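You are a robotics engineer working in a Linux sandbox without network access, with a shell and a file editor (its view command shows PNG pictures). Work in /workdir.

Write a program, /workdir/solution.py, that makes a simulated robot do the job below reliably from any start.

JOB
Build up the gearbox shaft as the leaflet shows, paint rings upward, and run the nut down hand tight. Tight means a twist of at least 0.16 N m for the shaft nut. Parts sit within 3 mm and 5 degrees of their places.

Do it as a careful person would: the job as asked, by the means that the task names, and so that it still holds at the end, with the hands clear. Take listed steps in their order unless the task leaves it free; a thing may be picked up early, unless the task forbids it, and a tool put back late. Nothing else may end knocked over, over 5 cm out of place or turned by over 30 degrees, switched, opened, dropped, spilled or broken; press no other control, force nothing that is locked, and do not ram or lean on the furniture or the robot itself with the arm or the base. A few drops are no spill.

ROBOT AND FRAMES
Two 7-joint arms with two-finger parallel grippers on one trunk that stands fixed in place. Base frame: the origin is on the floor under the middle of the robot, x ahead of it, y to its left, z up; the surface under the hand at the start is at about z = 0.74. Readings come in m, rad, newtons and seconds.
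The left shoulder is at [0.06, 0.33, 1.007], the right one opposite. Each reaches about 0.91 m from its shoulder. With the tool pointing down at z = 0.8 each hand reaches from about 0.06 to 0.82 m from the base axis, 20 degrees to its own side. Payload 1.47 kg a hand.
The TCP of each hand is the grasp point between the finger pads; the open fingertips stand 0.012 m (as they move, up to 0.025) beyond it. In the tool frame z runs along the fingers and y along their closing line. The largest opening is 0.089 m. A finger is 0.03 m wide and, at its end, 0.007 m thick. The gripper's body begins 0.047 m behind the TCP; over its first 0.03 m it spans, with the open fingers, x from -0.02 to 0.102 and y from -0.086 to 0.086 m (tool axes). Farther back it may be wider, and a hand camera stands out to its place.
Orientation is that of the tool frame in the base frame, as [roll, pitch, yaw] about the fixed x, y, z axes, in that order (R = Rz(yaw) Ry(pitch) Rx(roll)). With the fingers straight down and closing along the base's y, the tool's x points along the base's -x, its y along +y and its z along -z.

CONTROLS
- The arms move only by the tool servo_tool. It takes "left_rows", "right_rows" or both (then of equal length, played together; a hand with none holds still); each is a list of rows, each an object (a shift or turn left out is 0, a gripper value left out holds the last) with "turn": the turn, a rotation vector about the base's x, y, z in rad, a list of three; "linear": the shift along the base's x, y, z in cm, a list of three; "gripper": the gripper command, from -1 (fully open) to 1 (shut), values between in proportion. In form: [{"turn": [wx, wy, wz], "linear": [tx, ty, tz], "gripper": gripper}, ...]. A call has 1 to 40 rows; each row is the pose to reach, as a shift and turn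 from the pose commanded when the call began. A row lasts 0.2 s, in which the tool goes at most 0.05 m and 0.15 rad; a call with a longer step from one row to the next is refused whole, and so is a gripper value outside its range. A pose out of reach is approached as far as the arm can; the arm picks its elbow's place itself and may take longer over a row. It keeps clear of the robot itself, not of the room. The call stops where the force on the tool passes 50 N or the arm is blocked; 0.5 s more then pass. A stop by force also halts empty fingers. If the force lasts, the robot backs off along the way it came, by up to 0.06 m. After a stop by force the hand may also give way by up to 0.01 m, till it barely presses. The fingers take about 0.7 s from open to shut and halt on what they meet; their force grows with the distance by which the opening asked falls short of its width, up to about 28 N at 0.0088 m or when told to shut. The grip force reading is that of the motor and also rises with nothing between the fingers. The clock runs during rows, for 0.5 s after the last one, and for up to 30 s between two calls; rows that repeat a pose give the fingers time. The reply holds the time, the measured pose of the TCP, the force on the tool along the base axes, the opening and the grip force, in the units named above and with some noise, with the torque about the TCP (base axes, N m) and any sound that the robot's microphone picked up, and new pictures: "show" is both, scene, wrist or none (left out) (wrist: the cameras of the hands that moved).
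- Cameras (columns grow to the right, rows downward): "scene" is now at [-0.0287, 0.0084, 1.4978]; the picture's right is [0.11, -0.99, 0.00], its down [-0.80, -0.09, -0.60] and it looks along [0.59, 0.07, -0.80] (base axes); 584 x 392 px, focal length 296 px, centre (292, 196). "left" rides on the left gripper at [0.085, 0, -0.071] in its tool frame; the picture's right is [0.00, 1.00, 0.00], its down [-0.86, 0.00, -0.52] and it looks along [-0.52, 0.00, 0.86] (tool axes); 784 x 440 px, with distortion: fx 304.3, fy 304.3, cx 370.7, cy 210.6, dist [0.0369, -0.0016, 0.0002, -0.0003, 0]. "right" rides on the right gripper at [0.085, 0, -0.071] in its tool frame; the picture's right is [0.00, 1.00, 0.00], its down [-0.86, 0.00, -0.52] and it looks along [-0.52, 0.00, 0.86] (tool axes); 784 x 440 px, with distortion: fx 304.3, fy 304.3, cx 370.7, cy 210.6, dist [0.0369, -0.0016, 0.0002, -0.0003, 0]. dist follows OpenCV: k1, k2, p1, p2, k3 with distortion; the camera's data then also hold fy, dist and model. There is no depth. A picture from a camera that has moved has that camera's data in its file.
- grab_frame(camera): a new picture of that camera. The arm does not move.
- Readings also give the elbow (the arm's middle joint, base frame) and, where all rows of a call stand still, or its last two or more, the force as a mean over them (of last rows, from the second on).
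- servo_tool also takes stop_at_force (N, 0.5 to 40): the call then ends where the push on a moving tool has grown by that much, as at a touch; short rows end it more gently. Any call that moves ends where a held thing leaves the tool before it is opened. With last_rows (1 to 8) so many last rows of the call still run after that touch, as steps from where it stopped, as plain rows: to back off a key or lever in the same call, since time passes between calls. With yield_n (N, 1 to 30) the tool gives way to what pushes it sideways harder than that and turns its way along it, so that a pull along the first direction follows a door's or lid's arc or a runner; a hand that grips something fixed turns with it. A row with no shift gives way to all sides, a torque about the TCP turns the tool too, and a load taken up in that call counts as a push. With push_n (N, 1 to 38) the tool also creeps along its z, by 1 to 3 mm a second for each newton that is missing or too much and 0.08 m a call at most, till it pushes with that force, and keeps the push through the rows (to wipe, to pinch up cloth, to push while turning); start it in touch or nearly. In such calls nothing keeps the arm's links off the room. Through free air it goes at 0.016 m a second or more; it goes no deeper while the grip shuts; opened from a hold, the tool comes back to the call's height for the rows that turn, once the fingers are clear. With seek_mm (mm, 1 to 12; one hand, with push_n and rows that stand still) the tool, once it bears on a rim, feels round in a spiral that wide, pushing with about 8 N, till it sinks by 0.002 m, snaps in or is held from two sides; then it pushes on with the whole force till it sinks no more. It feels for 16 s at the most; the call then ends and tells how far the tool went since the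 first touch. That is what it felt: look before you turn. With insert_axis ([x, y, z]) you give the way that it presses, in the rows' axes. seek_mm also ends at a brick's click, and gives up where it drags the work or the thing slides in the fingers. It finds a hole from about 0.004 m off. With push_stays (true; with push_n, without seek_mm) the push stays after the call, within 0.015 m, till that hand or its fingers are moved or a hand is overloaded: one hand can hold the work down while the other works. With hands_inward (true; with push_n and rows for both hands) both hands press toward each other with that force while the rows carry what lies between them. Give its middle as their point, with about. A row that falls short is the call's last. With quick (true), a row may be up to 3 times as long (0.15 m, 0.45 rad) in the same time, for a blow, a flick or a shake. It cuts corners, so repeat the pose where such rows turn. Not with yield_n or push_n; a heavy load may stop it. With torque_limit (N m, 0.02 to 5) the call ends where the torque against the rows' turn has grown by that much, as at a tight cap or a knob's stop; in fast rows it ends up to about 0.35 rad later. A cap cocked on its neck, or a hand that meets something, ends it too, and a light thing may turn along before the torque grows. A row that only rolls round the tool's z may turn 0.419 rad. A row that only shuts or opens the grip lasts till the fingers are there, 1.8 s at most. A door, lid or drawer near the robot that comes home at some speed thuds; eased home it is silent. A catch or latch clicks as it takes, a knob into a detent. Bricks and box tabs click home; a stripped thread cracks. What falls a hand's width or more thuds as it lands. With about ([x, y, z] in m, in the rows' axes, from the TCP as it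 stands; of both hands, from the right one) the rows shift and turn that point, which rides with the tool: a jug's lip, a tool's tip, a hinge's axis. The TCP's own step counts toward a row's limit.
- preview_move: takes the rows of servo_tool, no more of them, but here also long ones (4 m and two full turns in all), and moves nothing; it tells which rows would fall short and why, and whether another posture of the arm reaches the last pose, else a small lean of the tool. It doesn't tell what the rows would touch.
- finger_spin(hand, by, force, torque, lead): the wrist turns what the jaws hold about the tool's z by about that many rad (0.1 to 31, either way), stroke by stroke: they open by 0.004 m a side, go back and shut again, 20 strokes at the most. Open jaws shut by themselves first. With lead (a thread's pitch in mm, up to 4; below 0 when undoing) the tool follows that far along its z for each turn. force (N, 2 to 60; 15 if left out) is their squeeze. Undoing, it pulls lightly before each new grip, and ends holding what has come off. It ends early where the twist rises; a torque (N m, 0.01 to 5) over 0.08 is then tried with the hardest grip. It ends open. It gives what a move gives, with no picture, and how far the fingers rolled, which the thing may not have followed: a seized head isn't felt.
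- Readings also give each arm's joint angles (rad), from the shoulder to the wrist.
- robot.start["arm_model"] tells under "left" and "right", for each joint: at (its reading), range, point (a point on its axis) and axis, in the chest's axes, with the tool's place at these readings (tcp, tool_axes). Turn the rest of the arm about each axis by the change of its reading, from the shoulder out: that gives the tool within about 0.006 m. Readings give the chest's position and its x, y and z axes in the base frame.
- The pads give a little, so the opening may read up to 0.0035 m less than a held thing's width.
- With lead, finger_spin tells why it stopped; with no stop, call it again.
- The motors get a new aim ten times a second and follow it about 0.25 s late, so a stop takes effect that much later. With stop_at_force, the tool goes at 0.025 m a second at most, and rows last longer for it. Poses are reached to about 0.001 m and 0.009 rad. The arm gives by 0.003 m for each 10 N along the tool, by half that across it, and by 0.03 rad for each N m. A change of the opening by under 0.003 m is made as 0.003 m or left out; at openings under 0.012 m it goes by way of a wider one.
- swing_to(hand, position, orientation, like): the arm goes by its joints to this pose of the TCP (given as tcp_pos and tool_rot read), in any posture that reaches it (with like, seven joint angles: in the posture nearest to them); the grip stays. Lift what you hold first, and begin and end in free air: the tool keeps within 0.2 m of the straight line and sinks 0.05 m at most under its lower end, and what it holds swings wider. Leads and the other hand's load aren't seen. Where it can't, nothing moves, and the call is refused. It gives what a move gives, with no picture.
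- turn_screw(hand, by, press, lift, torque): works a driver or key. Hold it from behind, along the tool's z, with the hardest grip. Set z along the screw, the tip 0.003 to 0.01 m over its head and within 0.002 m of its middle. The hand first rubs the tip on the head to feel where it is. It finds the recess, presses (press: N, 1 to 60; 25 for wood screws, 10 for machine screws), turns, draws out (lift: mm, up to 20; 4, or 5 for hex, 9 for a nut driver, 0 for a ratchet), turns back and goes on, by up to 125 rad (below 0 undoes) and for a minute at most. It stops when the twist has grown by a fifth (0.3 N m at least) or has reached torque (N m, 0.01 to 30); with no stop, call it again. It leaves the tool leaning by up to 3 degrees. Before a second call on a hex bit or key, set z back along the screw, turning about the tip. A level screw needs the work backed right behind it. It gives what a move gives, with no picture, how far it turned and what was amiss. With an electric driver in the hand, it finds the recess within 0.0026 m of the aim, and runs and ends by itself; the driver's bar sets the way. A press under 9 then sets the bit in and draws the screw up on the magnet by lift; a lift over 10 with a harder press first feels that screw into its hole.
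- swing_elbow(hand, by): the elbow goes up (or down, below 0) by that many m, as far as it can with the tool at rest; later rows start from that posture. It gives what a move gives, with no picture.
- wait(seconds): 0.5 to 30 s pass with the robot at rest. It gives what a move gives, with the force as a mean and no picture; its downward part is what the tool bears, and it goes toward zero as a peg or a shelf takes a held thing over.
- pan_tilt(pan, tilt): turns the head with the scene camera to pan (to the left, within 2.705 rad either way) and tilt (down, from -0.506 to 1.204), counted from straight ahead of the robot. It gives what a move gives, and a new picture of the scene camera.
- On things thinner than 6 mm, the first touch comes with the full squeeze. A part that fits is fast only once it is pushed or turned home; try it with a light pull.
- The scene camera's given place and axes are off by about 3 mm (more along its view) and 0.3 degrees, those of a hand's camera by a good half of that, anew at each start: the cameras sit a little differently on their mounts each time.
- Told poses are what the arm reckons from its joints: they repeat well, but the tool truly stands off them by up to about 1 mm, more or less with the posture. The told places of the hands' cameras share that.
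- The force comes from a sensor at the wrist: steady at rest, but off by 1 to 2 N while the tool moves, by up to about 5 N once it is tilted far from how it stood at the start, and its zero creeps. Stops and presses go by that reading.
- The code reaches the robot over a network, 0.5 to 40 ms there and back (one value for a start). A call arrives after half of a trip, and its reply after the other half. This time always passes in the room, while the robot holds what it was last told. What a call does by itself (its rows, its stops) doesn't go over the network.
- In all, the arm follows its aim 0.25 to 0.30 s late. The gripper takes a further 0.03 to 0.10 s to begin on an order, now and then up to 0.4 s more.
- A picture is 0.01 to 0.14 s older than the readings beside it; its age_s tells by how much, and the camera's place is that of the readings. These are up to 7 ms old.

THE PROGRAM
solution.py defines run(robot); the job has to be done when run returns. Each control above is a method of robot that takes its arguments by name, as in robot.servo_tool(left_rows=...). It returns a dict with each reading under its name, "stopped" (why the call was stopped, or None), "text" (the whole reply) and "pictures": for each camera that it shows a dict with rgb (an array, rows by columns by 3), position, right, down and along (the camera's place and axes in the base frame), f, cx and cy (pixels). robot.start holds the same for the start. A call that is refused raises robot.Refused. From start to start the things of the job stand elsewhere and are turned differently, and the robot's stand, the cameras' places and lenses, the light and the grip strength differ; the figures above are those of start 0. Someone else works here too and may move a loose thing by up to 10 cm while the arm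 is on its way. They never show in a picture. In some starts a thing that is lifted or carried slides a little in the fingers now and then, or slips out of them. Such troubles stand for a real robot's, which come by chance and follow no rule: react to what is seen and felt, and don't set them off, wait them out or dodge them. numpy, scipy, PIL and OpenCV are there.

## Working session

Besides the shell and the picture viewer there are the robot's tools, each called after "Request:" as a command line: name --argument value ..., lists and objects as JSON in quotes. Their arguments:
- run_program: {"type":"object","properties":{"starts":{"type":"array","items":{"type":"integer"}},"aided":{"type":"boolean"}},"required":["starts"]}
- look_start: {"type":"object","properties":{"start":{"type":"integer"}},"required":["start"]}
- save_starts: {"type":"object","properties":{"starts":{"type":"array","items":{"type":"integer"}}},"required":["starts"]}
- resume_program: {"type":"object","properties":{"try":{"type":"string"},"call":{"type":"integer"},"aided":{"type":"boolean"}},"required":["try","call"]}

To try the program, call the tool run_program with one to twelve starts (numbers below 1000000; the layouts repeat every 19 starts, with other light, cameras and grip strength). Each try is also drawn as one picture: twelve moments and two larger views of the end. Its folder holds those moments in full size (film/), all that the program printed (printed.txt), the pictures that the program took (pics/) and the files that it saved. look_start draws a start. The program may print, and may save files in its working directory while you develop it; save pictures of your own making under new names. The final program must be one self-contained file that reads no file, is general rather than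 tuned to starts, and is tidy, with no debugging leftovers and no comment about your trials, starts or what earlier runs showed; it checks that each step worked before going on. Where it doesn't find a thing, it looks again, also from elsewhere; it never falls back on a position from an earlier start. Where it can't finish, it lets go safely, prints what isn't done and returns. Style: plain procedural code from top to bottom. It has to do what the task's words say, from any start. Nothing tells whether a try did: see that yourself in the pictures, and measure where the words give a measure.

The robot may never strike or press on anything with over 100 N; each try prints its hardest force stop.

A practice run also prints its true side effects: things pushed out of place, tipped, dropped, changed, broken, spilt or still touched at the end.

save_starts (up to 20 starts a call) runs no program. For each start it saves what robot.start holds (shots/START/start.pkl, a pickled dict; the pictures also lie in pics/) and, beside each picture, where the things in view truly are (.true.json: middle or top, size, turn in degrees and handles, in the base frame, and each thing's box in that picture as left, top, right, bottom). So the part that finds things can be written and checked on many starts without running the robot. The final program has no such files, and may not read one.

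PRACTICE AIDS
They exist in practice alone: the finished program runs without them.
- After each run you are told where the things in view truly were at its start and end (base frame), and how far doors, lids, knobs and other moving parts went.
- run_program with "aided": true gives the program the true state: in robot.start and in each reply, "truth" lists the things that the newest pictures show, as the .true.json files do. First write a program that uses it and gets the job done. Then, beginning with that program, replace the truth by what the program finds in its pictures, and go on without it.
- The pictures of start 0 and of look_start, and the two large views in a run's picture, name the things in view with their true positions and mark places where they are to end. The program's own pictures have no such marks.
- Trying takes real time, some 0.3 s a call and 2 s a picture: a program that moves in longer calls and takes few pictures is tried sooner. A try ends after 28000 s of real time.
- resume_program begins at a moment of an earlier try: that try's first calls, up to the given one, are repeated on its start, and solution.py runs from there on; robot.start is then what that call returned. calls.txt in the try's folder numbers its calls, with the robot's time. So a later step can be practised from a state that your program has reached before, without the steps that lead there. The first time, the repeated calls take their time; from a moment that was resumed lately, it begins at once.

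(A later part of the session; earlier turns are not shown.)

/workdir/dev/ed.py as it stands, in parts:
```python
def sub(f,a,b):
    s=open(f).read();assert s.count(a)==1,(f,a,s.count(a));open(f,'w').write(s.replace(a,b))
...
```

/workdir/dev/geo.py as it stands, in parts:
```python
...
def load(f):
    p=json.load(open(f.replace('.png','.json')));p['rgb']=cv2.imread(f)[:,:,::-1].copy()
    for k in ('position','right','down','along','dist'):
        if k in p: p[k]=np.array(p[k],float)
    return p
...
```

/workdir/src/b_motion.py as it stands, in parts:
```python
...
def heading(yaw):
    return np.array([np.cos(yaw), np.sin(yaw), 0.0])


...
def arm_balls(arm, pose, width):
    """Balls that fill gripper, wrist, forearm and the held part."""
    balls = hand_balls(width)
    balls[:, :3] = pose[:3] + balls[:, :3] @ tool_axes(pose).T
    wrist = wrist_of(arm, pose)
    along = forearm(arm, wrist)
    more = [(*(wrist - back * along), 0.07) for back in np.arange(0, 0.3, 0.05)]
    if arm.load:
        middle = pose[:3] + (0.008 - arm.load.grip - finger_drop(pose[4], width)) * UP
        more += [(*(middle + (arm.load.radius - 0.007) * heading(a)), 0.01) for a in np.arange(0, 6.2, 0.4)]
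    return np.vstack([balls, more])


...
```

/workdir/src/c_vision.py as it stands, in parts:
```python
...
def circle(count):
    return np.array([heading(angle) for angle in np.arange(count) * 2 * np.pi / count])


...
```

```bash
cd /workdir && cat src/c_vision.py src/d_find.py
```

```text
# ---------------------------------------------------------------- seeing

def circle(count):
    return np.array([heading(angle) for angle in np.arange(count) * 2 * np.pi / count])


def mounted(picture, mount):
    """The camera's place and axes, put right by a small shift and turn along its own axes."""
    axes = np.column_stack([picture["right"], picture["down"], picture["along"]])
    return picture["position"] + axes @ mount[:3], axes @ Rotation.from_rotvec(mount[3:]).as_matrix()


def colour_maps(rgb):
    """For each colour, how well each pixel has it, from 0 to 1."""
    red, green, blue = np.log(cv2.GaussianBlur(rgb.astype(np.float32), (0, 0), 0.6) + 8).transpose(2, 0, 1)
    measures = (red - green - 0.6 * (green - blue), green - blue, green)
    return {name: np.exp(-sum(((value - value.clip(*span)) / soft) ** 2
                              for value, span, soft in zip(measures, spans, (0.05, 0.06, 0.2))))
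            for name, spans in COLOURS.items()}


def view_of(picture, mount=np.zeros(6)):
    at, axes = mounted(picture, mount)
    rgb = np.asarray(picture["rgb"])
    return SimpleNamespace(at=at, axes=axes, picture=picture, colours=colour_maps(rgb),
                           tones=np.sqrt(cv2.GaussianBlur(rgb.astype(np.float32), (0, 0), 0.6)),
                           free=np.ones(rgb.shape[:2], np.float32))


def project(view, points):
    lens = view.picture
    local = (points - view.at) @ view.axes
    flat = (local[..., :2] / local[..., 2:].clip(1e-3)).clip(-2, 2)
    k1, k2 = lens.get("dist", (0, 0))[:2]
    spread = (flat ** 2).sum(-1, keepdims=True)
    return flat * (1 + k1 * spread + k2 * spread ** 2) * lens["f"] + [lens["cx"], lens["cy"]]


def sample(view, image, points):
    """The image's values where those points appear in it."""
    pixels = project(view, points).astype(np.float32).reshape(-1, points.shape[-2], 2)
    return cv2.remap(image, pixels, None, cv2.INTER_LINEAR).reshape(points.shape[:-1] + image.shape[2:])


def hide(view, balls):
    """Mark what these balls cover as out of sight."""
    for ball in balls:
        depth = (ball[:3] - view.at) @ view.axes[:, 2]
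        if depth > 3 * ball[3]:
            middle = project(view, ball[:3]).round().astype(int).tolist()
            cv2.circle(view.free, middle, int(1.2 * view.picture["f"] * ball[3] / depth) + 2, 0.0, -1)


def share(view, colour, points):
    """How much of those points that are in sight has that colour."""
    free = sample(view, view.free, points)
    return (sample(view, view.colours[colour], points) * free).sum(-1) / (free.sum(-1) + 0.1)


def in_sight(view, kind, at):
    return sample(view, view.free, at + kind.height * UP + (kind.radius + 0.006) * circle(24)).mean() > 0.9


def contrast(view, points, normals):
    """How sharply the picture changes across an outline at those points."""
    reach = max(0.0005, 0.8 * np.linalg.norm(points.reshape(-1, 3)[0] - view.at) / view.picture["f"])
    step = sample(view, view.tones, points + reach * normals) - sample(view, view.tones, points - reach * normals)
    return np.sqrt(np.linalg.norm(step, axis=-1))


def fit_rims(view, kind, at, steps=(0.0008, 0.00015)):
    """The place near at where the part's rims fit the picture best, and the contrast of their fainter half."""
    near = circle(48) @ (view.at - at) > 0
    normals, outline = [], []
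    for radius, z in kind.rims:
        shown = circle(48)[(z > 0) | (near == (radius > kind.bore + MM))]
        normals += list(shown)
        outline += list(radius * shown + z * UP)
    normals, outline = np.array(normals), np.array(outline)
    grid = np.array([(x, y, 0) for x in range(-4, 5) for y in range(-4, 5)])
    for step in steps:
        places = at + step * grid
        at = places[contrast(view, places[:, None] + outline, normals).mean(1).argmax()]
    arcs = contrast(view, at + outline, normals).reshape(-1, 6).mean(1)
    return at, np.sort(arcs)[:len(arcs) // 2].mean()


def surround(view, kind, at):
    """Points on the table just outside of the part's outline."""
    toward = view.at - at
    far = (circle(36) @ toward < 0)[:, None]
    return at + (kind.radius + 0.005) * circle(36) + far * kind.height * UP


def examine(view, kind, at):
    """The part of that kind near at, with a score for how well the picture bears it out."""
    at, sharp = fit_rims(view, kind, at)
    shares = [share(view, colour, at + z * UP + radius * circle(36)) for colour, radius, z in kind.bands]
    alone = share(view, "wood", surround(view, kind, at))
    return SimpleNamespace(kind=kind, at=at, score=(min(shares) * min(1.0, alone / 0.8)) ** 2 * sharp)


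def ring_filter(image, radius):
    size = int(radius) + 2
    x, y = np.mgrid[-size:size + 1, -size:size + 1]
    kernel = (1 - abs(np.hypot(x, y) - radius)).clip(0).astype(np.float32)
    return cv2.filter2D(image, -1, kernel / kernel.sum(), borderType=cv2.BORDER_CONSTANT)


def detect(view, kinds):
    """The parts of those kinds that lie flat in the picture."""
    rise = view.at[2] - TABLE
    cell = max(rise, 0.17) / 250
    x, y = np.mgrid[-320:321, -320:321] * cell
    rays = np.dstack([x, y, np.full_like(x, -rise)])
    pixels = project(view, view.at + rays).astype(np.float32)
    flat = {name: cv2.remap(image * view.free, pixels, None, cv2.INTER_LINEAR) for name, image in view.colours.items()}
    found = []
    for kind in kinds:
        colour, radius, z = kind.bands[0]
        for level in kind.levels if rise < 0.22 else kind.levels[:1]:
            scale = (rise - level - z) / rise
            likely = (ring_filter(flat[colour], radius / scale / cell)
                      * ring_filter(flat["wood"], (kind.radius + 0.008) / scale / cell))
            peaks = np.argwhere((likely > 0.2) & (likely == cv2.dilate(likely, np.ones((15, 15)))))
            for i, j in sorted(peaks, key=lambda peak: -likely[tuple(peak)])[:5]:
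                at = view.at + scale * rays[i, j] - z * UP
                if np.hypot(*rays[i, j, :2]) < max(1.1 * rise, 0.17) and in_sight(view, kind, at):
                    found.append(examine(view, kind, at))
    kept = []
    for thing in sorted(found, key=lambda thing: -thing.score):
        if thing.score > 0.5 and all(gap(thing, other) > -0.012 for other in kept):
            kept.append(thing)
    return kept


def gap(a, b):
    return np.linalg.norm(a.at[:2] - b.at[:2]) - a.kind.radius - b.kind.radius


def sighting(arm, view, thing):
    """The ray on which that camera saw the middle of the thing's rims."""
    point = thing.at + thing.kind.rims[:, 1].mean() * UP
    return SimpleNamespace(arm=arm, picture=view.picture, ray=(point - view.at) @ view.axes, z=point[2])


def sighted_places(sightings, mounts):
    """Where the rays meet the thing's level, their weights, and the place that they agree on."""
    places = []
    for seen in sightings:
        at, axes = mounted(seen.picture, mounts[seen.arm.name])
        ray = axes @ seen.ray
        places.append(at[:2] + ray[:2] * (seen.z - at[2]) / ray[2])
    weights = np.array([1 / (0.0003 + 0.004 * seen.ray @ seen.ray) for seen in sightings])
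    return np.array(places), weights, np.average(places, 0, weights ** 2)


def calibrate(job):
    """Find how the hand cameras sit, so that all views of a thing agree."""
    spread = np.tile([0.002, 0.002, 0.003, 0.003, 0.003, 0.003], 2)

    def misfit(guess):
        mounts = dict(zip(HANDS, (guess * spread).reshape(2, 6)))
        errors = [guess / 2]
        for thing in job.things:
            places, weights, agreed = sighted_places(thing.sightings, mounts)
            errors.append(((places - agreed) * weights[:, None]).ravel())
        return np.concatenate(errors)

    job.mounts = dict(zip(HANDS, (least_squares(misfit, np.zeros(12), loss="soft_l1").x * spread).reshape(2, 6)))
    for thing in job.things:
        thing.at[:2] = sighted_places(thing.sightings, job.mounts)[2]


def nut_angle(view, thing):
    """The way that one of the nut's flats faces."""
    angles = np.radians(np.arange(60))
    normals = np.array([[heading(angle + side * np.pi / 3) for side in np.arange(6).repeat(7)] for angle in angles])
    along = np.cross(UP, normals) * np.tile(np.linspace(-0.007, 0.007, 7), 6)[:, None]
    points = thing.at + NUT.height * UP + NUT.radius * normals + along
    return angles[ndimage.gaussian_filter1d(contrast(view, points, normals).mean(1), 2, mode="wrap").argmax()]


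# ---------------------------------------------------------------- finding things

def find_plate(view):
    """Roughly where the blue plate lies on the wooden table, or None."""
    x, y = np.mgrid[0.25:1.0:0.005, -0.6:0.6:0.005]
    points = np.dstack([x, y, np.full_like(x, TABLE + 0.008)])
    red, _, blue = sample(view, view.tones ** 2 + 8, points).transpose(2, 0, 1)
    likely = (cv2.blur(np.float32(blue > 1.25 * red), (25, 25), borderType=cv2.BORDER_CONSTANT)
              * cv2.blur(np.float32(red > 1.15 * blue), (61, 61), borderType=cv2.BORDER_CONSTANT)
              * (abs(x - 0.605) < 0.245))
    if likely.max() < 0.15:
        return None
    return np.r_[points.reshape(-1, 3)[likely.argmax(), :2], TABLE]


def on_leaflet(stand, across, up):
    """Points on the leaflet, which leans back from the middle of its foot at stand (x, y, yaw)."""
    back, aside = heading(stand[2]), heading(stand[2] + np.pi / 2)
    return np.r_[stand[:2], TABLE + 0.005] + np.outer(across, aside) + np.outer(up, 0.5 * back + 0.866 * UP)


def fit_leaflet(views, stand, step, count):
    """The stand near that one at which the leaflet's edges fit best, and how well, from 0 to 1."""
    along, inset = (grid.ravel() for grid in np.meshgrid(np.linspace(-1, 1, 15), step * np.array([0.7, 1.5, 3])))

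    def border(stand, inset):
        return on_leaflet(stand, np.r_[0.19 * along, 0.21 - inset, inset - 0.21], np.r_[inset, np.tile(0.08 + 0.06 * along, 2)])

    def fit(stand):
        return np.mean([sample(view, view.paper, border(stand, inset)) * (1 - sample(view, view.paper, border(stand, -inset)))
                        * sample(view, view.free, border(stand, -inset)) for view in views])

    stands = [stand + step * np.array([x, y, 5 * turn]) for x in range(-count, count + 1)
              for y in range(-count, count + 1) for turn in range(-4, 5)]
    best = max(stands, key=fit)
    return best, fit(best)


def paper_view(view):
    """What fit_leaflet() needs of a view."""
    paper = cv2.morphologyEx(view.colours["paper"], cv2.MORPH_CLOSE, np.ones((5, 5)))
    return SimpleNamespace(at=view.at, axes=view.axes, picture=view.picture, paper=paper, free=np.ones_like(paper))


def place_leaflet(job, stand):
    """Note where the leaflet stands, and points just behind its face."""
    across, up = np.meshgrid(np.linspace(-0.195, 0.195, 17), np.r_[0.01:0.1:0.015, 0.1:0.33:0.03])
    job.stand, job.leaflet = stand, on_leaflet(stand, across, up) + 0.012 * heading(stand[2])


def find_fixtures(job):
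    """Find shaft and leaflet with the head camera."""
    for pan, tilt in ((0.0, 0.93), (0.25, 0.8), (-0.25, 0.8)):
        view = view_of(job.robot.pan_tilt(pan=pan, tilt=tilt)["pictures"]["scene"])
        job.shaft = find_plate(view)
        if job.shaft is not None:
            stand, match = fit_leaflet([paper_view(view)], np.r_[job.shaft[:2] + [0.25, 0], 0], 0.012, 16)
            if match > 0.3:
                return place_leaflet(job, stand)
    raise Trouble("the shaft and its leaflet are not in sight")


def look(job, arm):
    view = view_of(job.robot.grab_frame(camera=arm.name)["pictures"][arm.name], job.mounts[arm.name])
    hide(view, arm_balls(arm, arm.pose, opening(job, arm)))
    hide(view, [np.r_[point, 0.014] for point in job.leaflet if point[2] > TABLE + 0.04])
    hide(view, [np.r_[job.shaft + z * UP, 0.035 if z < job.stack else 0.016] for z in np.arange(0.02, 0.24, 0.01)])
    return view


def take_note(job, arm, view):
    """Bring the list of loose things up to date with a picture. Returns those seen in it."""
    job.things = [thing for thing in job.things if not is_gone(view, thing)]
    seen = []
    for thing in detect(view, KINDS):
        distance = np.linalg.norm(thing.at - view.at)
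        thing.trust, thing.sightings, thing.doubted = thing.score / distance, [sighting(arm, view, thing)], False
        rivals = [other for other in job.things if gap(thing, other) < -0.012]
        same = [other for other in rivals if other.kind is thing.kind and np.linalg.norm(other.at - thing.at) < 0.011]
        if same:
            same[0].sightings += thing.sightings
            if thing.trust > same[0].trust or distance < 0.22:
                same[0].at, same[0].trust = thing.at, thing.trust
            seen.append(same[0])
        elif all(other.kind is thing.kind or other.trust < thing.trust for other in rivals):
            job.things = [other for other in job.things if gap(thing, other) >= -0.012] + [thing]
            seen.append(thing)
    return seen


def is_gone(view, thing):
    _, radius, z = thing.kind.bands[0]
    return (in_sight(view, thing.kind, thing.at) and np.linalg.norm(thing.at - view.at) < 0.35
            and share(view, "wood", thing.at + z * UP + radius * circle(36)) > 0.7
            and examine(view, thing.kind, thing.at).score < 0.1)


def viewpoint(arm, point, distance, twist, lean):
    """The pose from which the hand's camera sees that point well clear of the fingers."""
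    pose = np.r_[point, yaw_at(arm, point, twist), lean]
    sight = np.sin(lean + 0.33) * heading(pose[3]) - np.cos(lean + 0.33) * UP
    return shifted(pose, -distance * sight - tool_axes(pose) @ [0.085, 0, -0.071])


def go_and_look(job, arm, point, distance, twists=(0.5, 0.9, 1.4, 2.0), leans=(0.0, 0.25, 0.5)):
    """A view of that point from the first of those stances that the arm can take, or None."""
    for lean in leans:
        for twist in twists:
            pose = viewpoint(arm, point, distance, twist, lean)
            if (is_easy(arm, pose) and clearance(arm_balls(arm, pose, FULL_OPEN), obstacles(job)) > 0.012
                    and travel(job, arm, pose, FULL_OPEN)):
                return look(job, arm)
    return None


def nearest_first(job, point):
    return sorted(job.arms, key=lambda arm: np.linalg.norm(point - arm.shoulder))


def find_foot(view, near):
    """Where the shaft's dark foot stands on the plate."""
    places = near + 0.002 * np.array([(x, y, 0) for x in range(-12, 13) for y in range(-12, 13)])
    shares = [sample(view, view.colours[colour], places[:, None] + z * UP + radius * circle(36)).mean(1)
              for colour, radius, z in SHAFT_FOOT.bands]
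    at, _ = fit_rims(view, SHAFT_FOOT, places[np.prod(shares, 0).argmax()], (0.0015, 0.0005, 0.00015))
    return SimpleNamespace(kind=SHAFT_FOOT, at=at)


def survey(job):
    """Look the table over with both hands, then settle the cameras' mounts and the shaft's place."""
    feet, papers = [], []
    for arm in job.arms:
        spots = [job.shaft + [x, arm.side * y, 0] for x, y in SURVEY]
        for spot in spots:
            view = go_and_look(job, arm, spot, 0.38)
            if view:
                take_note(job, arm, view)
                papers.append(paper_view(view))
                if sample(view, view.tones, job.shaft + 0.05 * circle(12)).any(-1).all():
                    feet.append(sighting(arm, view, find_foot(view, job.shaft)))
        marks = [thing for thing in job.things if len(thing.sightings) > 1 and len(thing.kind.levels) == 1]
        if marks:
            mark = min(marks, key=lambda thing: np.linalg.norm(thing.at[:2] - [0.42, 0.3 * arm.side]))
            for twist, lean in ((0.5, LEAN), (0.5, 0.0), (2.0, 0.0), (3.6, 0.0), (2.0, 0.5)):
                view = go_and_look(job, arm, mark.at + 0.01 * UP, 0.17, (twist,), (lean,))
                if view:
                    take_note(job, arm, view)
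    if len(feet) < 2:
        raise Trouble("the shaft's foot is not in sight")
    calibrate(job)
    place_leaflet(job, fit_leaflet(papers, job.stand, 0.003, 7)[0])
    job.shaft[:2] = np.median(sighted_places(feet, job.mounts)[0], axis=0)


def search(job, kind):
    """Look all over the table, from where the last part went missing on, till one of that kind is seen."""
    spots = [job.shaft + [x, side * y, 0] for x, y in SURVEY + [(-0.1, 0.55), (0.15, 0.55), (0.32, 0.35)]
             for side in HANDS.values()]
    spots = [job.last_seen] + sorted(spots, key=lambda spot: np.linalg.norm(spot - job.last_seen))
    for distance, twists in ((0.33, (0.5, 0.9, 1.4)), (0.27, (1.9, 1.5, 1.1))):
        for spot in spots:
            for arm in nearest_first(job, spot):
                view = go_and_look(job, arm, spot, distance, twists)
                if view:
                    take_note(job, arm, view)
                    break
            if any(thing.kind is kind for thing in job.things):
                return
    raise Hopeless(f"no {kind.name} is in sight")


def close_look(job, thing):
    """Measure from as close as the hands can get where the thing lies. Returns whether it is there."""
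    misses = 0
    for distance in (0.15, 0.2, 0.26, 0.33):
        for twists in ((0.5, 0.9, 1.4, 2.0), (1.7, 1.2, 2.3, 0.7)):
            for arm in nearest_first(job, thing.at):
                view = go_and_look(job, arm, thing.at + thing.kind.height * UP, distance, twists)
                if view:
                    if any(thing is other for other in take_note(job, arm, view)):
                        thing.angle = nut_angle(view, thing)
                        return True
                    misses += 1
                    if misses > 1 or is_gone(view, thing):
                        return False
                    break
    return False
```

```bash
cd /workdir && cat dev/overlay.py dev/tcarry.py dev/ed.py dev/lib.py dev/x2.py mk.sh final.sh dev/stats.py
```

```text
# ---- development overlay
import pickle, time
np.set_printoptions(precision=2, suppress=True, linewidth=200)
_L = open('log.txt', 'w')
_NAME = {'thrust washer':WASHER,'needle bearing':NEEDLES,'red-ringed gear':RED,'synchro hub':HUB,'brass synchro ring':RING,'green-ringed gear':GREEN,'ball bearing':BEARING,'white-ringed gear':WHITE,'shaft nut':NUT,'shift sleeve':SLEEVE,'yellow-ringed gear':YELLOW,'spacer tube':SPACER,'blue-ringed gear':BLUE,'dark lock washer':LOCK}
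def log(*a): print(*a, file=_L, flush=True)
def _notes(r):
    keys=('clock','left_','right_','chest','head pan','left joints allow','right joints allow','pictures')
    return [l[:400] for l in r['text'].split('\n') if l and not l.startswith(keys) and "row's line" not in l]
def state(job, arm, tag):
    r = job.reply; h = arm.name
    log('  ', tag, 't', r['clock'], 'e', (reading(job, arm, 'tcp_pos') - arm.pose[:3]) / MM, 'F', r[h+'_wrist_force'], 'w', r[h+'_grip_width'], 'j3', r[h+'_joint angles'][2], 'STOP' if r['stopped'] else '', _notes(r) or '')
def spy(job, arm, tag):
    if 'truth' not in job.robot.start or not arm.load: return
    at = held_at(job, arm)
    for cam in (arm.name, 'scene'):
        r = job.robot.servo_tool(**{arm.name + '_rows': [{}]}, show='wrist' if cam != 'scene' else cam)
        T = [t for t in r.get('truth') or [] if _NAME.get(t['name']) is arm.load and np.linalg.norm(t['centre'] - at) < .05]
        if T: return log('   spy', tag, 'off', (np.array(T[0]['centre']) - at - arm.load.height / 2 * UP) / MM, 'tilt', T[0]['tilt'], (np.array(T[0]['foot_top_z']) - TABLE) / MM)
_survey = survey
def survey(job):
    _survey(job)
    log('shaft', job.shaft / MM, 'mounts', job.mounts['left'] / MM, job.mounts['right'] / MM, 'things', len(job.things), 't', job.reply['clock'])
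    T = job.robot.start.get('truth')
    if T:
        E = np.array([min((t.at[:2] - x['centre'][:2] for x in T), key=np.linalg.norm) / MM for t in job.things if t.kind is not NUT])
        ok = np.linalg.norm(E, axis=1) < 8
        log('survey err', E[ok].mean(0), E[ok].std(0), ok.sum(), len(ok))
_do_step = do_step
def do_step(job, kind, gate, seat):
    log('STEP', kind.name, seat / MM, 't', job.reply['clock'], 'real', round(time.time() - _T0), 'call', job.robot.n)
    _save(job)
    _do_step(job, kind, gate, seat)
_print = print
def print(*a, **k):
    _print(*a, **k)
    if 'file' not in k: log('PRINT', *a)
_T0 = time.time()
class _Count:
    def __init__(self, robot): self.r, self.n, self.start, self.Refused = robot, 0, robot.start, robot.Refused
    def __getattr__(self, name):
        def call(**k):
            self.n += 1
            return getattr(self.r, name)(**k)
        return call
def _save(job):
    d = {k: v for k, v in vars(job).items() if k not in ('robot', 'reply', 'things')}
    d['things'] = [dict(vars(t), kind=t.kind.name, sightings=[]) for t in job.things]
    pickle.dump(d, open(f'job{job.robot.n}.pkl', 'wb'))
def _load(robot, f):
    job = SimpleNamespace(**pickle.load(open(f, 'rb')), robot=_Count(robot), reply=robot.start)
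    job.things = [SimpleNamespace(**dict(t, kind=[k for k in KINDS if k.name == t['kind']][0])) for t in job.things]
    return job
_run = run
def run(robot): _run(_Count(robot))
exec(open('/workdir/dev/lib.py').read())
import time
for run in sorted(glob.glob('runs/020_start*')):
    f=sorted(glob.glob(run+'/job*.pkl'),key=lambda f:int(re.findall(r'job(\d+)',f)[0]))[0]
    job=loadjob(f);out=[];t0=time.time()
    for kind,gate,seat in STEPS:
        T=[t for t in job.things if t.kind is kind]
        if not T: out.append('?');continue
        th=max(T,key=lambda t:t.trust);w=grips(job,th,fitting_arms(job,kind),lean_for(kind));forget(job,th)
        if not w: out.append('nogrip');continue
        arm,pose=w[0];arm.load=kind;arm.pose=shifted(pose,CARRY*UP);posts=obstacles(job);goal=over_shaft(job,arm,kind)[0];W=2*kind.radius
        margin = min(0.012, *(clearance(arm_balls(arm, p, W), posts) - 0.002 for p in (arm.pose, goal)))
        for k,poses in enumerate(low_routes(job,arm,goal)):
            if all(in_reach(arm,p) and clearance(arm_balls(arm,p,W),posts)>margin for p in poses): out.append(f'{k}:{exposure(arm,poses,posts):.0f}/{margin/MM:.0f}');break
        else: out.append('NONE')
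        arm.load=None;job.stack=max(job.stack,seat*MM+kind.height)
    print(run[-7:],*out,round(time.time()-t0))
def sub(f,a,b):
    s=open(f).read();assert s.count(a)==1,(f,a,s.count(a));open(f,'w').write(s.replace(a,b))
def fn(f,name,new):
    s=open(f).read();a=s.index('def '+name+'(');b=s.find('\n\n\n',a);b=len(s)-1 if b<0 else b
    open(f,'w').write(s[:a]+new.strip('\n')+s[b:] if new else s[:a]+s[b+3:])
A,B,C,D,E=['src/'+n+'.py' for n in ('a_head','b_motion','c_vision','d_find','e_job')]
import sys,pickle,time,glob
sys.path.insert(0,'/workdir/dev')
from mont import mont
for f in sorted(glob.glob('/workdir/src/*.py')): exec(compile(open(f).read(),f,'exec'))
np.set_printoptions(precision=2,suppress=True,linewidth=200)
NAME={'thrust washer':WASHER,'needle bearing':NEEDLES,'red-ringed gear':RED,'synchro hub':HUB,'brass synchro ring':RING,'green-ringed gear':GREEN,'ball bearing':BEARING,'white-ringed gear':WHITE,'nut':NUT,'shaft nut':NUT,'shift sleeve':SLEEVE,'yellow-ringed gear':YELLOW,'spacer tube':SPACER,'blue-ringed gear':BLUE,'dark lock washer':LOCK}
def mkview(p,mount=np.zeros(6)):
    v=view_of(p,mount);b=hand_balls(p['width']);b[:,:3]=p['tcp']+b[:,:3]@p['axes'].T;hide(v,b);return v
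import json,re
def mounts_of(run):
    l=[l for l in open(run+'/log.txt') if 'mounts' in l][0]
    v=[np.array(x.split(),float)*MM for x in re.findall(r'\[([^\]]*)\]',l)]
    return {'left':v[1],'right':v[2]}
def loadview(f,mount=None):
    p=json.load(open(f[:-4]+'.json'));p={k:(np.array(v) if isinstance(v,list) else v) for k,v in p.items()};p['rgb']=cv2.imread(f)[:,:,::-1].copy()
    if mount is None: mount=mounts_of(f.split('/pics/')[0]).get(f[:-4].split('_')[-1],np.zeros(6))
    return view_of(p,mount)
def crop(view,at,rims,others=(),half=80,z=4,gain=1.0):
    c=project(view,at+np.array(rims)[:,1].mean()*UP).round().astype(int)
    im=cv2.copyMakeBorder(view.picture['rgb'][:,:,::-1],300,300,300,300,cv2.BORDER_CONSTANT)[c[1]+300-half:c[1]+300+half,c[0]+300-half:c[0]+300+half]
    im=cv2.resize((im*gain).clip(0,255).astype(np.uint8),None,fx=z,fy=z,interpolation=cv2.INTER_CUBIC)
    for a,col in zip([at,*others],[(0,0,255),(0,255,0),(255,0,0)]):
        for r,h in rims:
            for p in (project(view,a+h*UP+r*circle(48))-c+half+.5)*z-.5: cv2.circle(im,tuple(p.round().astype(int).tolist()),1,col,-1)
    return im
def log(*a): pass
def loadjob(f):
    job = SimpleNamespace(**pickle.load(open(f, 'rb')))
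    job.things = [SimpleNamespace(**dict(t, kind=[k for k in KINDS if k.name == t['kind']][0])) for t in job.things]
    return job
def run(robot):
    import glob
    t = robot.start['clock']
    f = min([(946.4, '020_start8/job475.pkl'), (898.7, '020_start18/job463.pkl'), (1010.5, '020_start2/job502.pkl')], key=lambda x: abs(x[0] - t))[1]
    job = _load(robot, '/workdir/runs/' + f)
    for arm in job.arms: take_stock(job, arm)
    arm = job.arms[0]
    back_off(job, arm)
    arm = fitting_arms(job, NUT)[0]
    W = 0.030
    on_top = np.r_[job.shaft + (BEARING.height + finger_drop(0, W)) * UP, yaw_at(arm, job.shaft, 0.5), 0]
    log(travel(job, arm, shifted(on_top, 0.235 * UP), W), arm.name)
    slide(job, arm, shifted(on_top, 0.170 * UP), 0.002, 1, stop_at_force=5)
    for F in (14, 18, 22, 26, 30, 34, 38, 38, 38):
        job.reply = robot.servo_tool(**{arm.name + '_rows': [{}] * 12}, push_n=F, **OPT)
        height = reading(job, arm, "tcp_pos")[2] - on_top[2]
        state(job, arm, f"PRESS {F} {height / MM:.1f} {(reading(job, arm, 'tcp_pos') - on_top[:3])[:2] / MM} {measured_axes(job, arm)[:2, 2] / MM} T {reading(job, arm, 'torque')}")
        if height < 0.1772: break
OPT = {}
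#!/bin/bash
cd /workdir; cat src/*.py dev/overlay.py "$@" > solution.py; python3 -m py_compile solution.py && wc -l solution.py
#!/bin/bash
cd /workdir; cat src/*.py | grep -v -E '^\s+(log|state|spy)\(' > solution.py; python3 -m py_compile solution.py && wc -l solution.py
import sys,re,glob
from collections import defaultdict
L=defaultdict(list);O=defaultdict(list);F=[]
for f in sorted(sum([glob.glob(f'runs/{r}_*/log.txt') for r in sys.argv[1:]],[])):
    s=f.split('start')[1].split('/')[0]
    for l in open(f):
        m=re.match(r'STEP (.*?) ([\d.]+) t',l)
        if m: key=(float(m[2]),m[1])
        m=re.search(r'lower (\d+): ([\d.]+)',l)
        if m and abs(int(m[1])-key[0]+5)<.6: L[key].append(round(float(m[2])-key[0],1))
        m=re.search(r'spy over off \[(.*?)\] tilt (\d+)',l)
        if m:
            v=[float(x) for x in m[1].split()]
            if max(map(abs,v))>1.6 or int(m[2])>1: print(s,key,'over',v,'tilt',m[2])
        m=re.search(r'centre (\S+) play (\S+)',l)
        if m and (abs(float(m[1]))>2 or abs(float(m[2]))>.7): print(s,key,l.strip())
for k in L: print(k,L[k])
```

```bash
cd /workdir && sed -i 's/th=max(T,key=lambda t:t.trust);/th=max(T,key=lambda t:t.trust);th.angle=0;/' dev/tcarry.py && timeout 560 python3 dev/tcarry.py
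```

```text
start10 3:10/8 4:11/8 NONE 2:16/8 5:11/8 NONE ? 25:13/8 NONE 0:12/8 NONE 4:11/8 0:10/9 3:10/8 2:11/8 5:10/8 11:10/8 16
start11 0:10/8 2:11/8 NONE 1:12/8 6:11/8 NONE ? 8:11/8 NONE 0:10/8 NONE 3:11/8 5:11/9 0:10/8 0:9/8 0:9/8 7:9/8 21
start12 2:11/8 0:9/8 NONE 0:11/8 5:11/8 NONE 0:12/8 2:11/8 NONE 0:10/8 NONE 0:9/8 4:10/9 0:11/8 0:10/8 0:9/8 15:10/8 19
start13 3:10/8 9:12/8 NONE 4:12/8 0:10/8 NONE 0:10/8 2:10/8 NONE 0:10/8 NONE 0:8/8 0:11/9 6:11/8 4:11/8 3:9/8 9:10/8 17
start18 3:10/8 0:9/8 NONE 1:11/8 5:11/8 NONE 2:11/8 9:10/8 NONE 2:10/8 NONE 3:9/8 0:10/9 0:10/8 5:11/8 0:9/8 8:9/8 16
_start2 0:10/8 nogrip NONE 2:13/8 0:9/8 NONE 0:13/8 3:11/8 NONE 0:9/8 NONE 2:10/8 5:11/9 0:11/8 0:11/8 0:9/8 12:10/8 16
_start5 0:11/8 1:10/8 NONE 0:10/8 0:10/8 NONE 1:12/8 15:11/8 NONE 0:10/8 NONE 7:10/8 2:10/9 0:11/8 0:9/8 0:9/8 12:10/8 19
_start6 0:9/8 1:12/8 NONE 0:11/8 36:15/8 NONE 0:12/8 0:9/8 NONE 0:9/8 NONE 0:9/8 4:11/9 0:11/8 0:10/8 0:9/8 8:10/8 15
_start8 0:9/8 5:10/8 NONE 3:11/8 2:10/8 NONE 1:12/8 9:10/8 NONE 2:10/8 NONE 5:10/8 4:11/9 0:10/8 3:11/8 0:9/8 19:10/8 15
_start9 0:11/8 13:12/8 NONE 0:12/8 3:11/8 NONE 3:12/8 0:9/8 NONE 0:9/8 NONE 0:9/8 4:11/9 3:10/8 0:10/8 0:9/8 8:9/8 16
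```

```bash
cd /workdir && python3 - <<'E'
exec(open('dev/ed.py').read())
sub(B,"""        more += [(*(middle + (arm.load.radius - 0.007) * heading(a)), 0.01) for a in np.arange(0, 6.2, 0.4)]""",
"""        more += [(*point, 0.01) for point in (middle, *(middle + (arm.load.radius - 0.007) * circle(16)))]""")
E
timeout 560 python3 dev/tcarry.py | cut -c1-200; ./mk.sh
```

```text
start10 3:10/8 4:11/8 0:11/8 2:16/8 5:11/8 19:21/8 ? 25:13/8 4:12/8 0:12/8 0:11/8 4:11/8 0:10/8 3:10/8 2:11/8 5:10/8 11:10/8 3
start11 0:10/8 2:11/8 1:12/8 1:12/8 6:11/8 1:12/8 ? 8:11/8 2:13/8 0:10/8 5:11/8 3:11/8 5:11/8 0:10/8 0:9/8 0:9/8 7:9/8 3
start12 2:11/8 0:9/8 0:11/8 0:11/8 5:11/8 0:14/8 0:12/8 2:11/8 2:12/8 0:10/8 0:10/8 0:9/8 4:10/8 0:11/8 0:10/8 0:9/8 15:10/8 3
start13 3:10/8 9:12/8 3:12/8 4:12/8 0:10/8 2:13/8 0:10/8 2:10/8 0:11/8 0:10/8 4:10/8 0:8/8 0:11/8 6:11/8 4:11/8 3:9/8 9:10/8 3
start18 3:10/8 0:9/8 1:11/8 1:11/8 5:11/8 4:11/8 2:11/8 9:10/8 6:12/8 2:10/8 6:11/8 3:9/8 0:10/8 0:10/8 5:11/8 0:9/8 8:9/8 3
_start2 0:10/8 nogrip 0:12/8 2:13/8 0:9/8 2:14/8 0:13/8 3:11/8 1:12/8 0:9/8 4:12/8 2:10/8 5:11/8 0:11/8 0:11/8 0:9/8 12:10/8 3
_start5 0:11/8 1:10/8 1:11/8 0:10/8 0:10/8 1:12/8 1:12/8 15:11/8 0:11/8 0:10/8 7:12/8 7:10/8 2:10/8 0:11/8 0:9/8 0:9/8 12:10/8 3
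_start6 0:9/8 1:12/8 1:11/8 0:11/8 36:15/8 0:12/8 0:12/8 0:9/8 2:12/8 0:9/8 2:11/8 0:9/8 4:11/8 0:11/8 0:10/8 0:9/8 8:10/8 3
_start8 0:9/8 5:10/8 3:11/8 3:11/8 2:10/8 0:10/8 1:12/8 9:10/8 1:12/8 2:10/8 5:11/8 5:10/8 4:11/8 0:10/8 3:11/8 0:9/8 19:10/8 3
_start9 0:11/8 13:12/8 0:12/8 0:12/8 3:11/8 0:14/8 3:12/8 0:9/8 5:12/8 0:9/8 0:11/8 0:9/8 0:10/8 3:10/8 0:10/8 0:9/8 8:9/8 3
1243 solution.py
```

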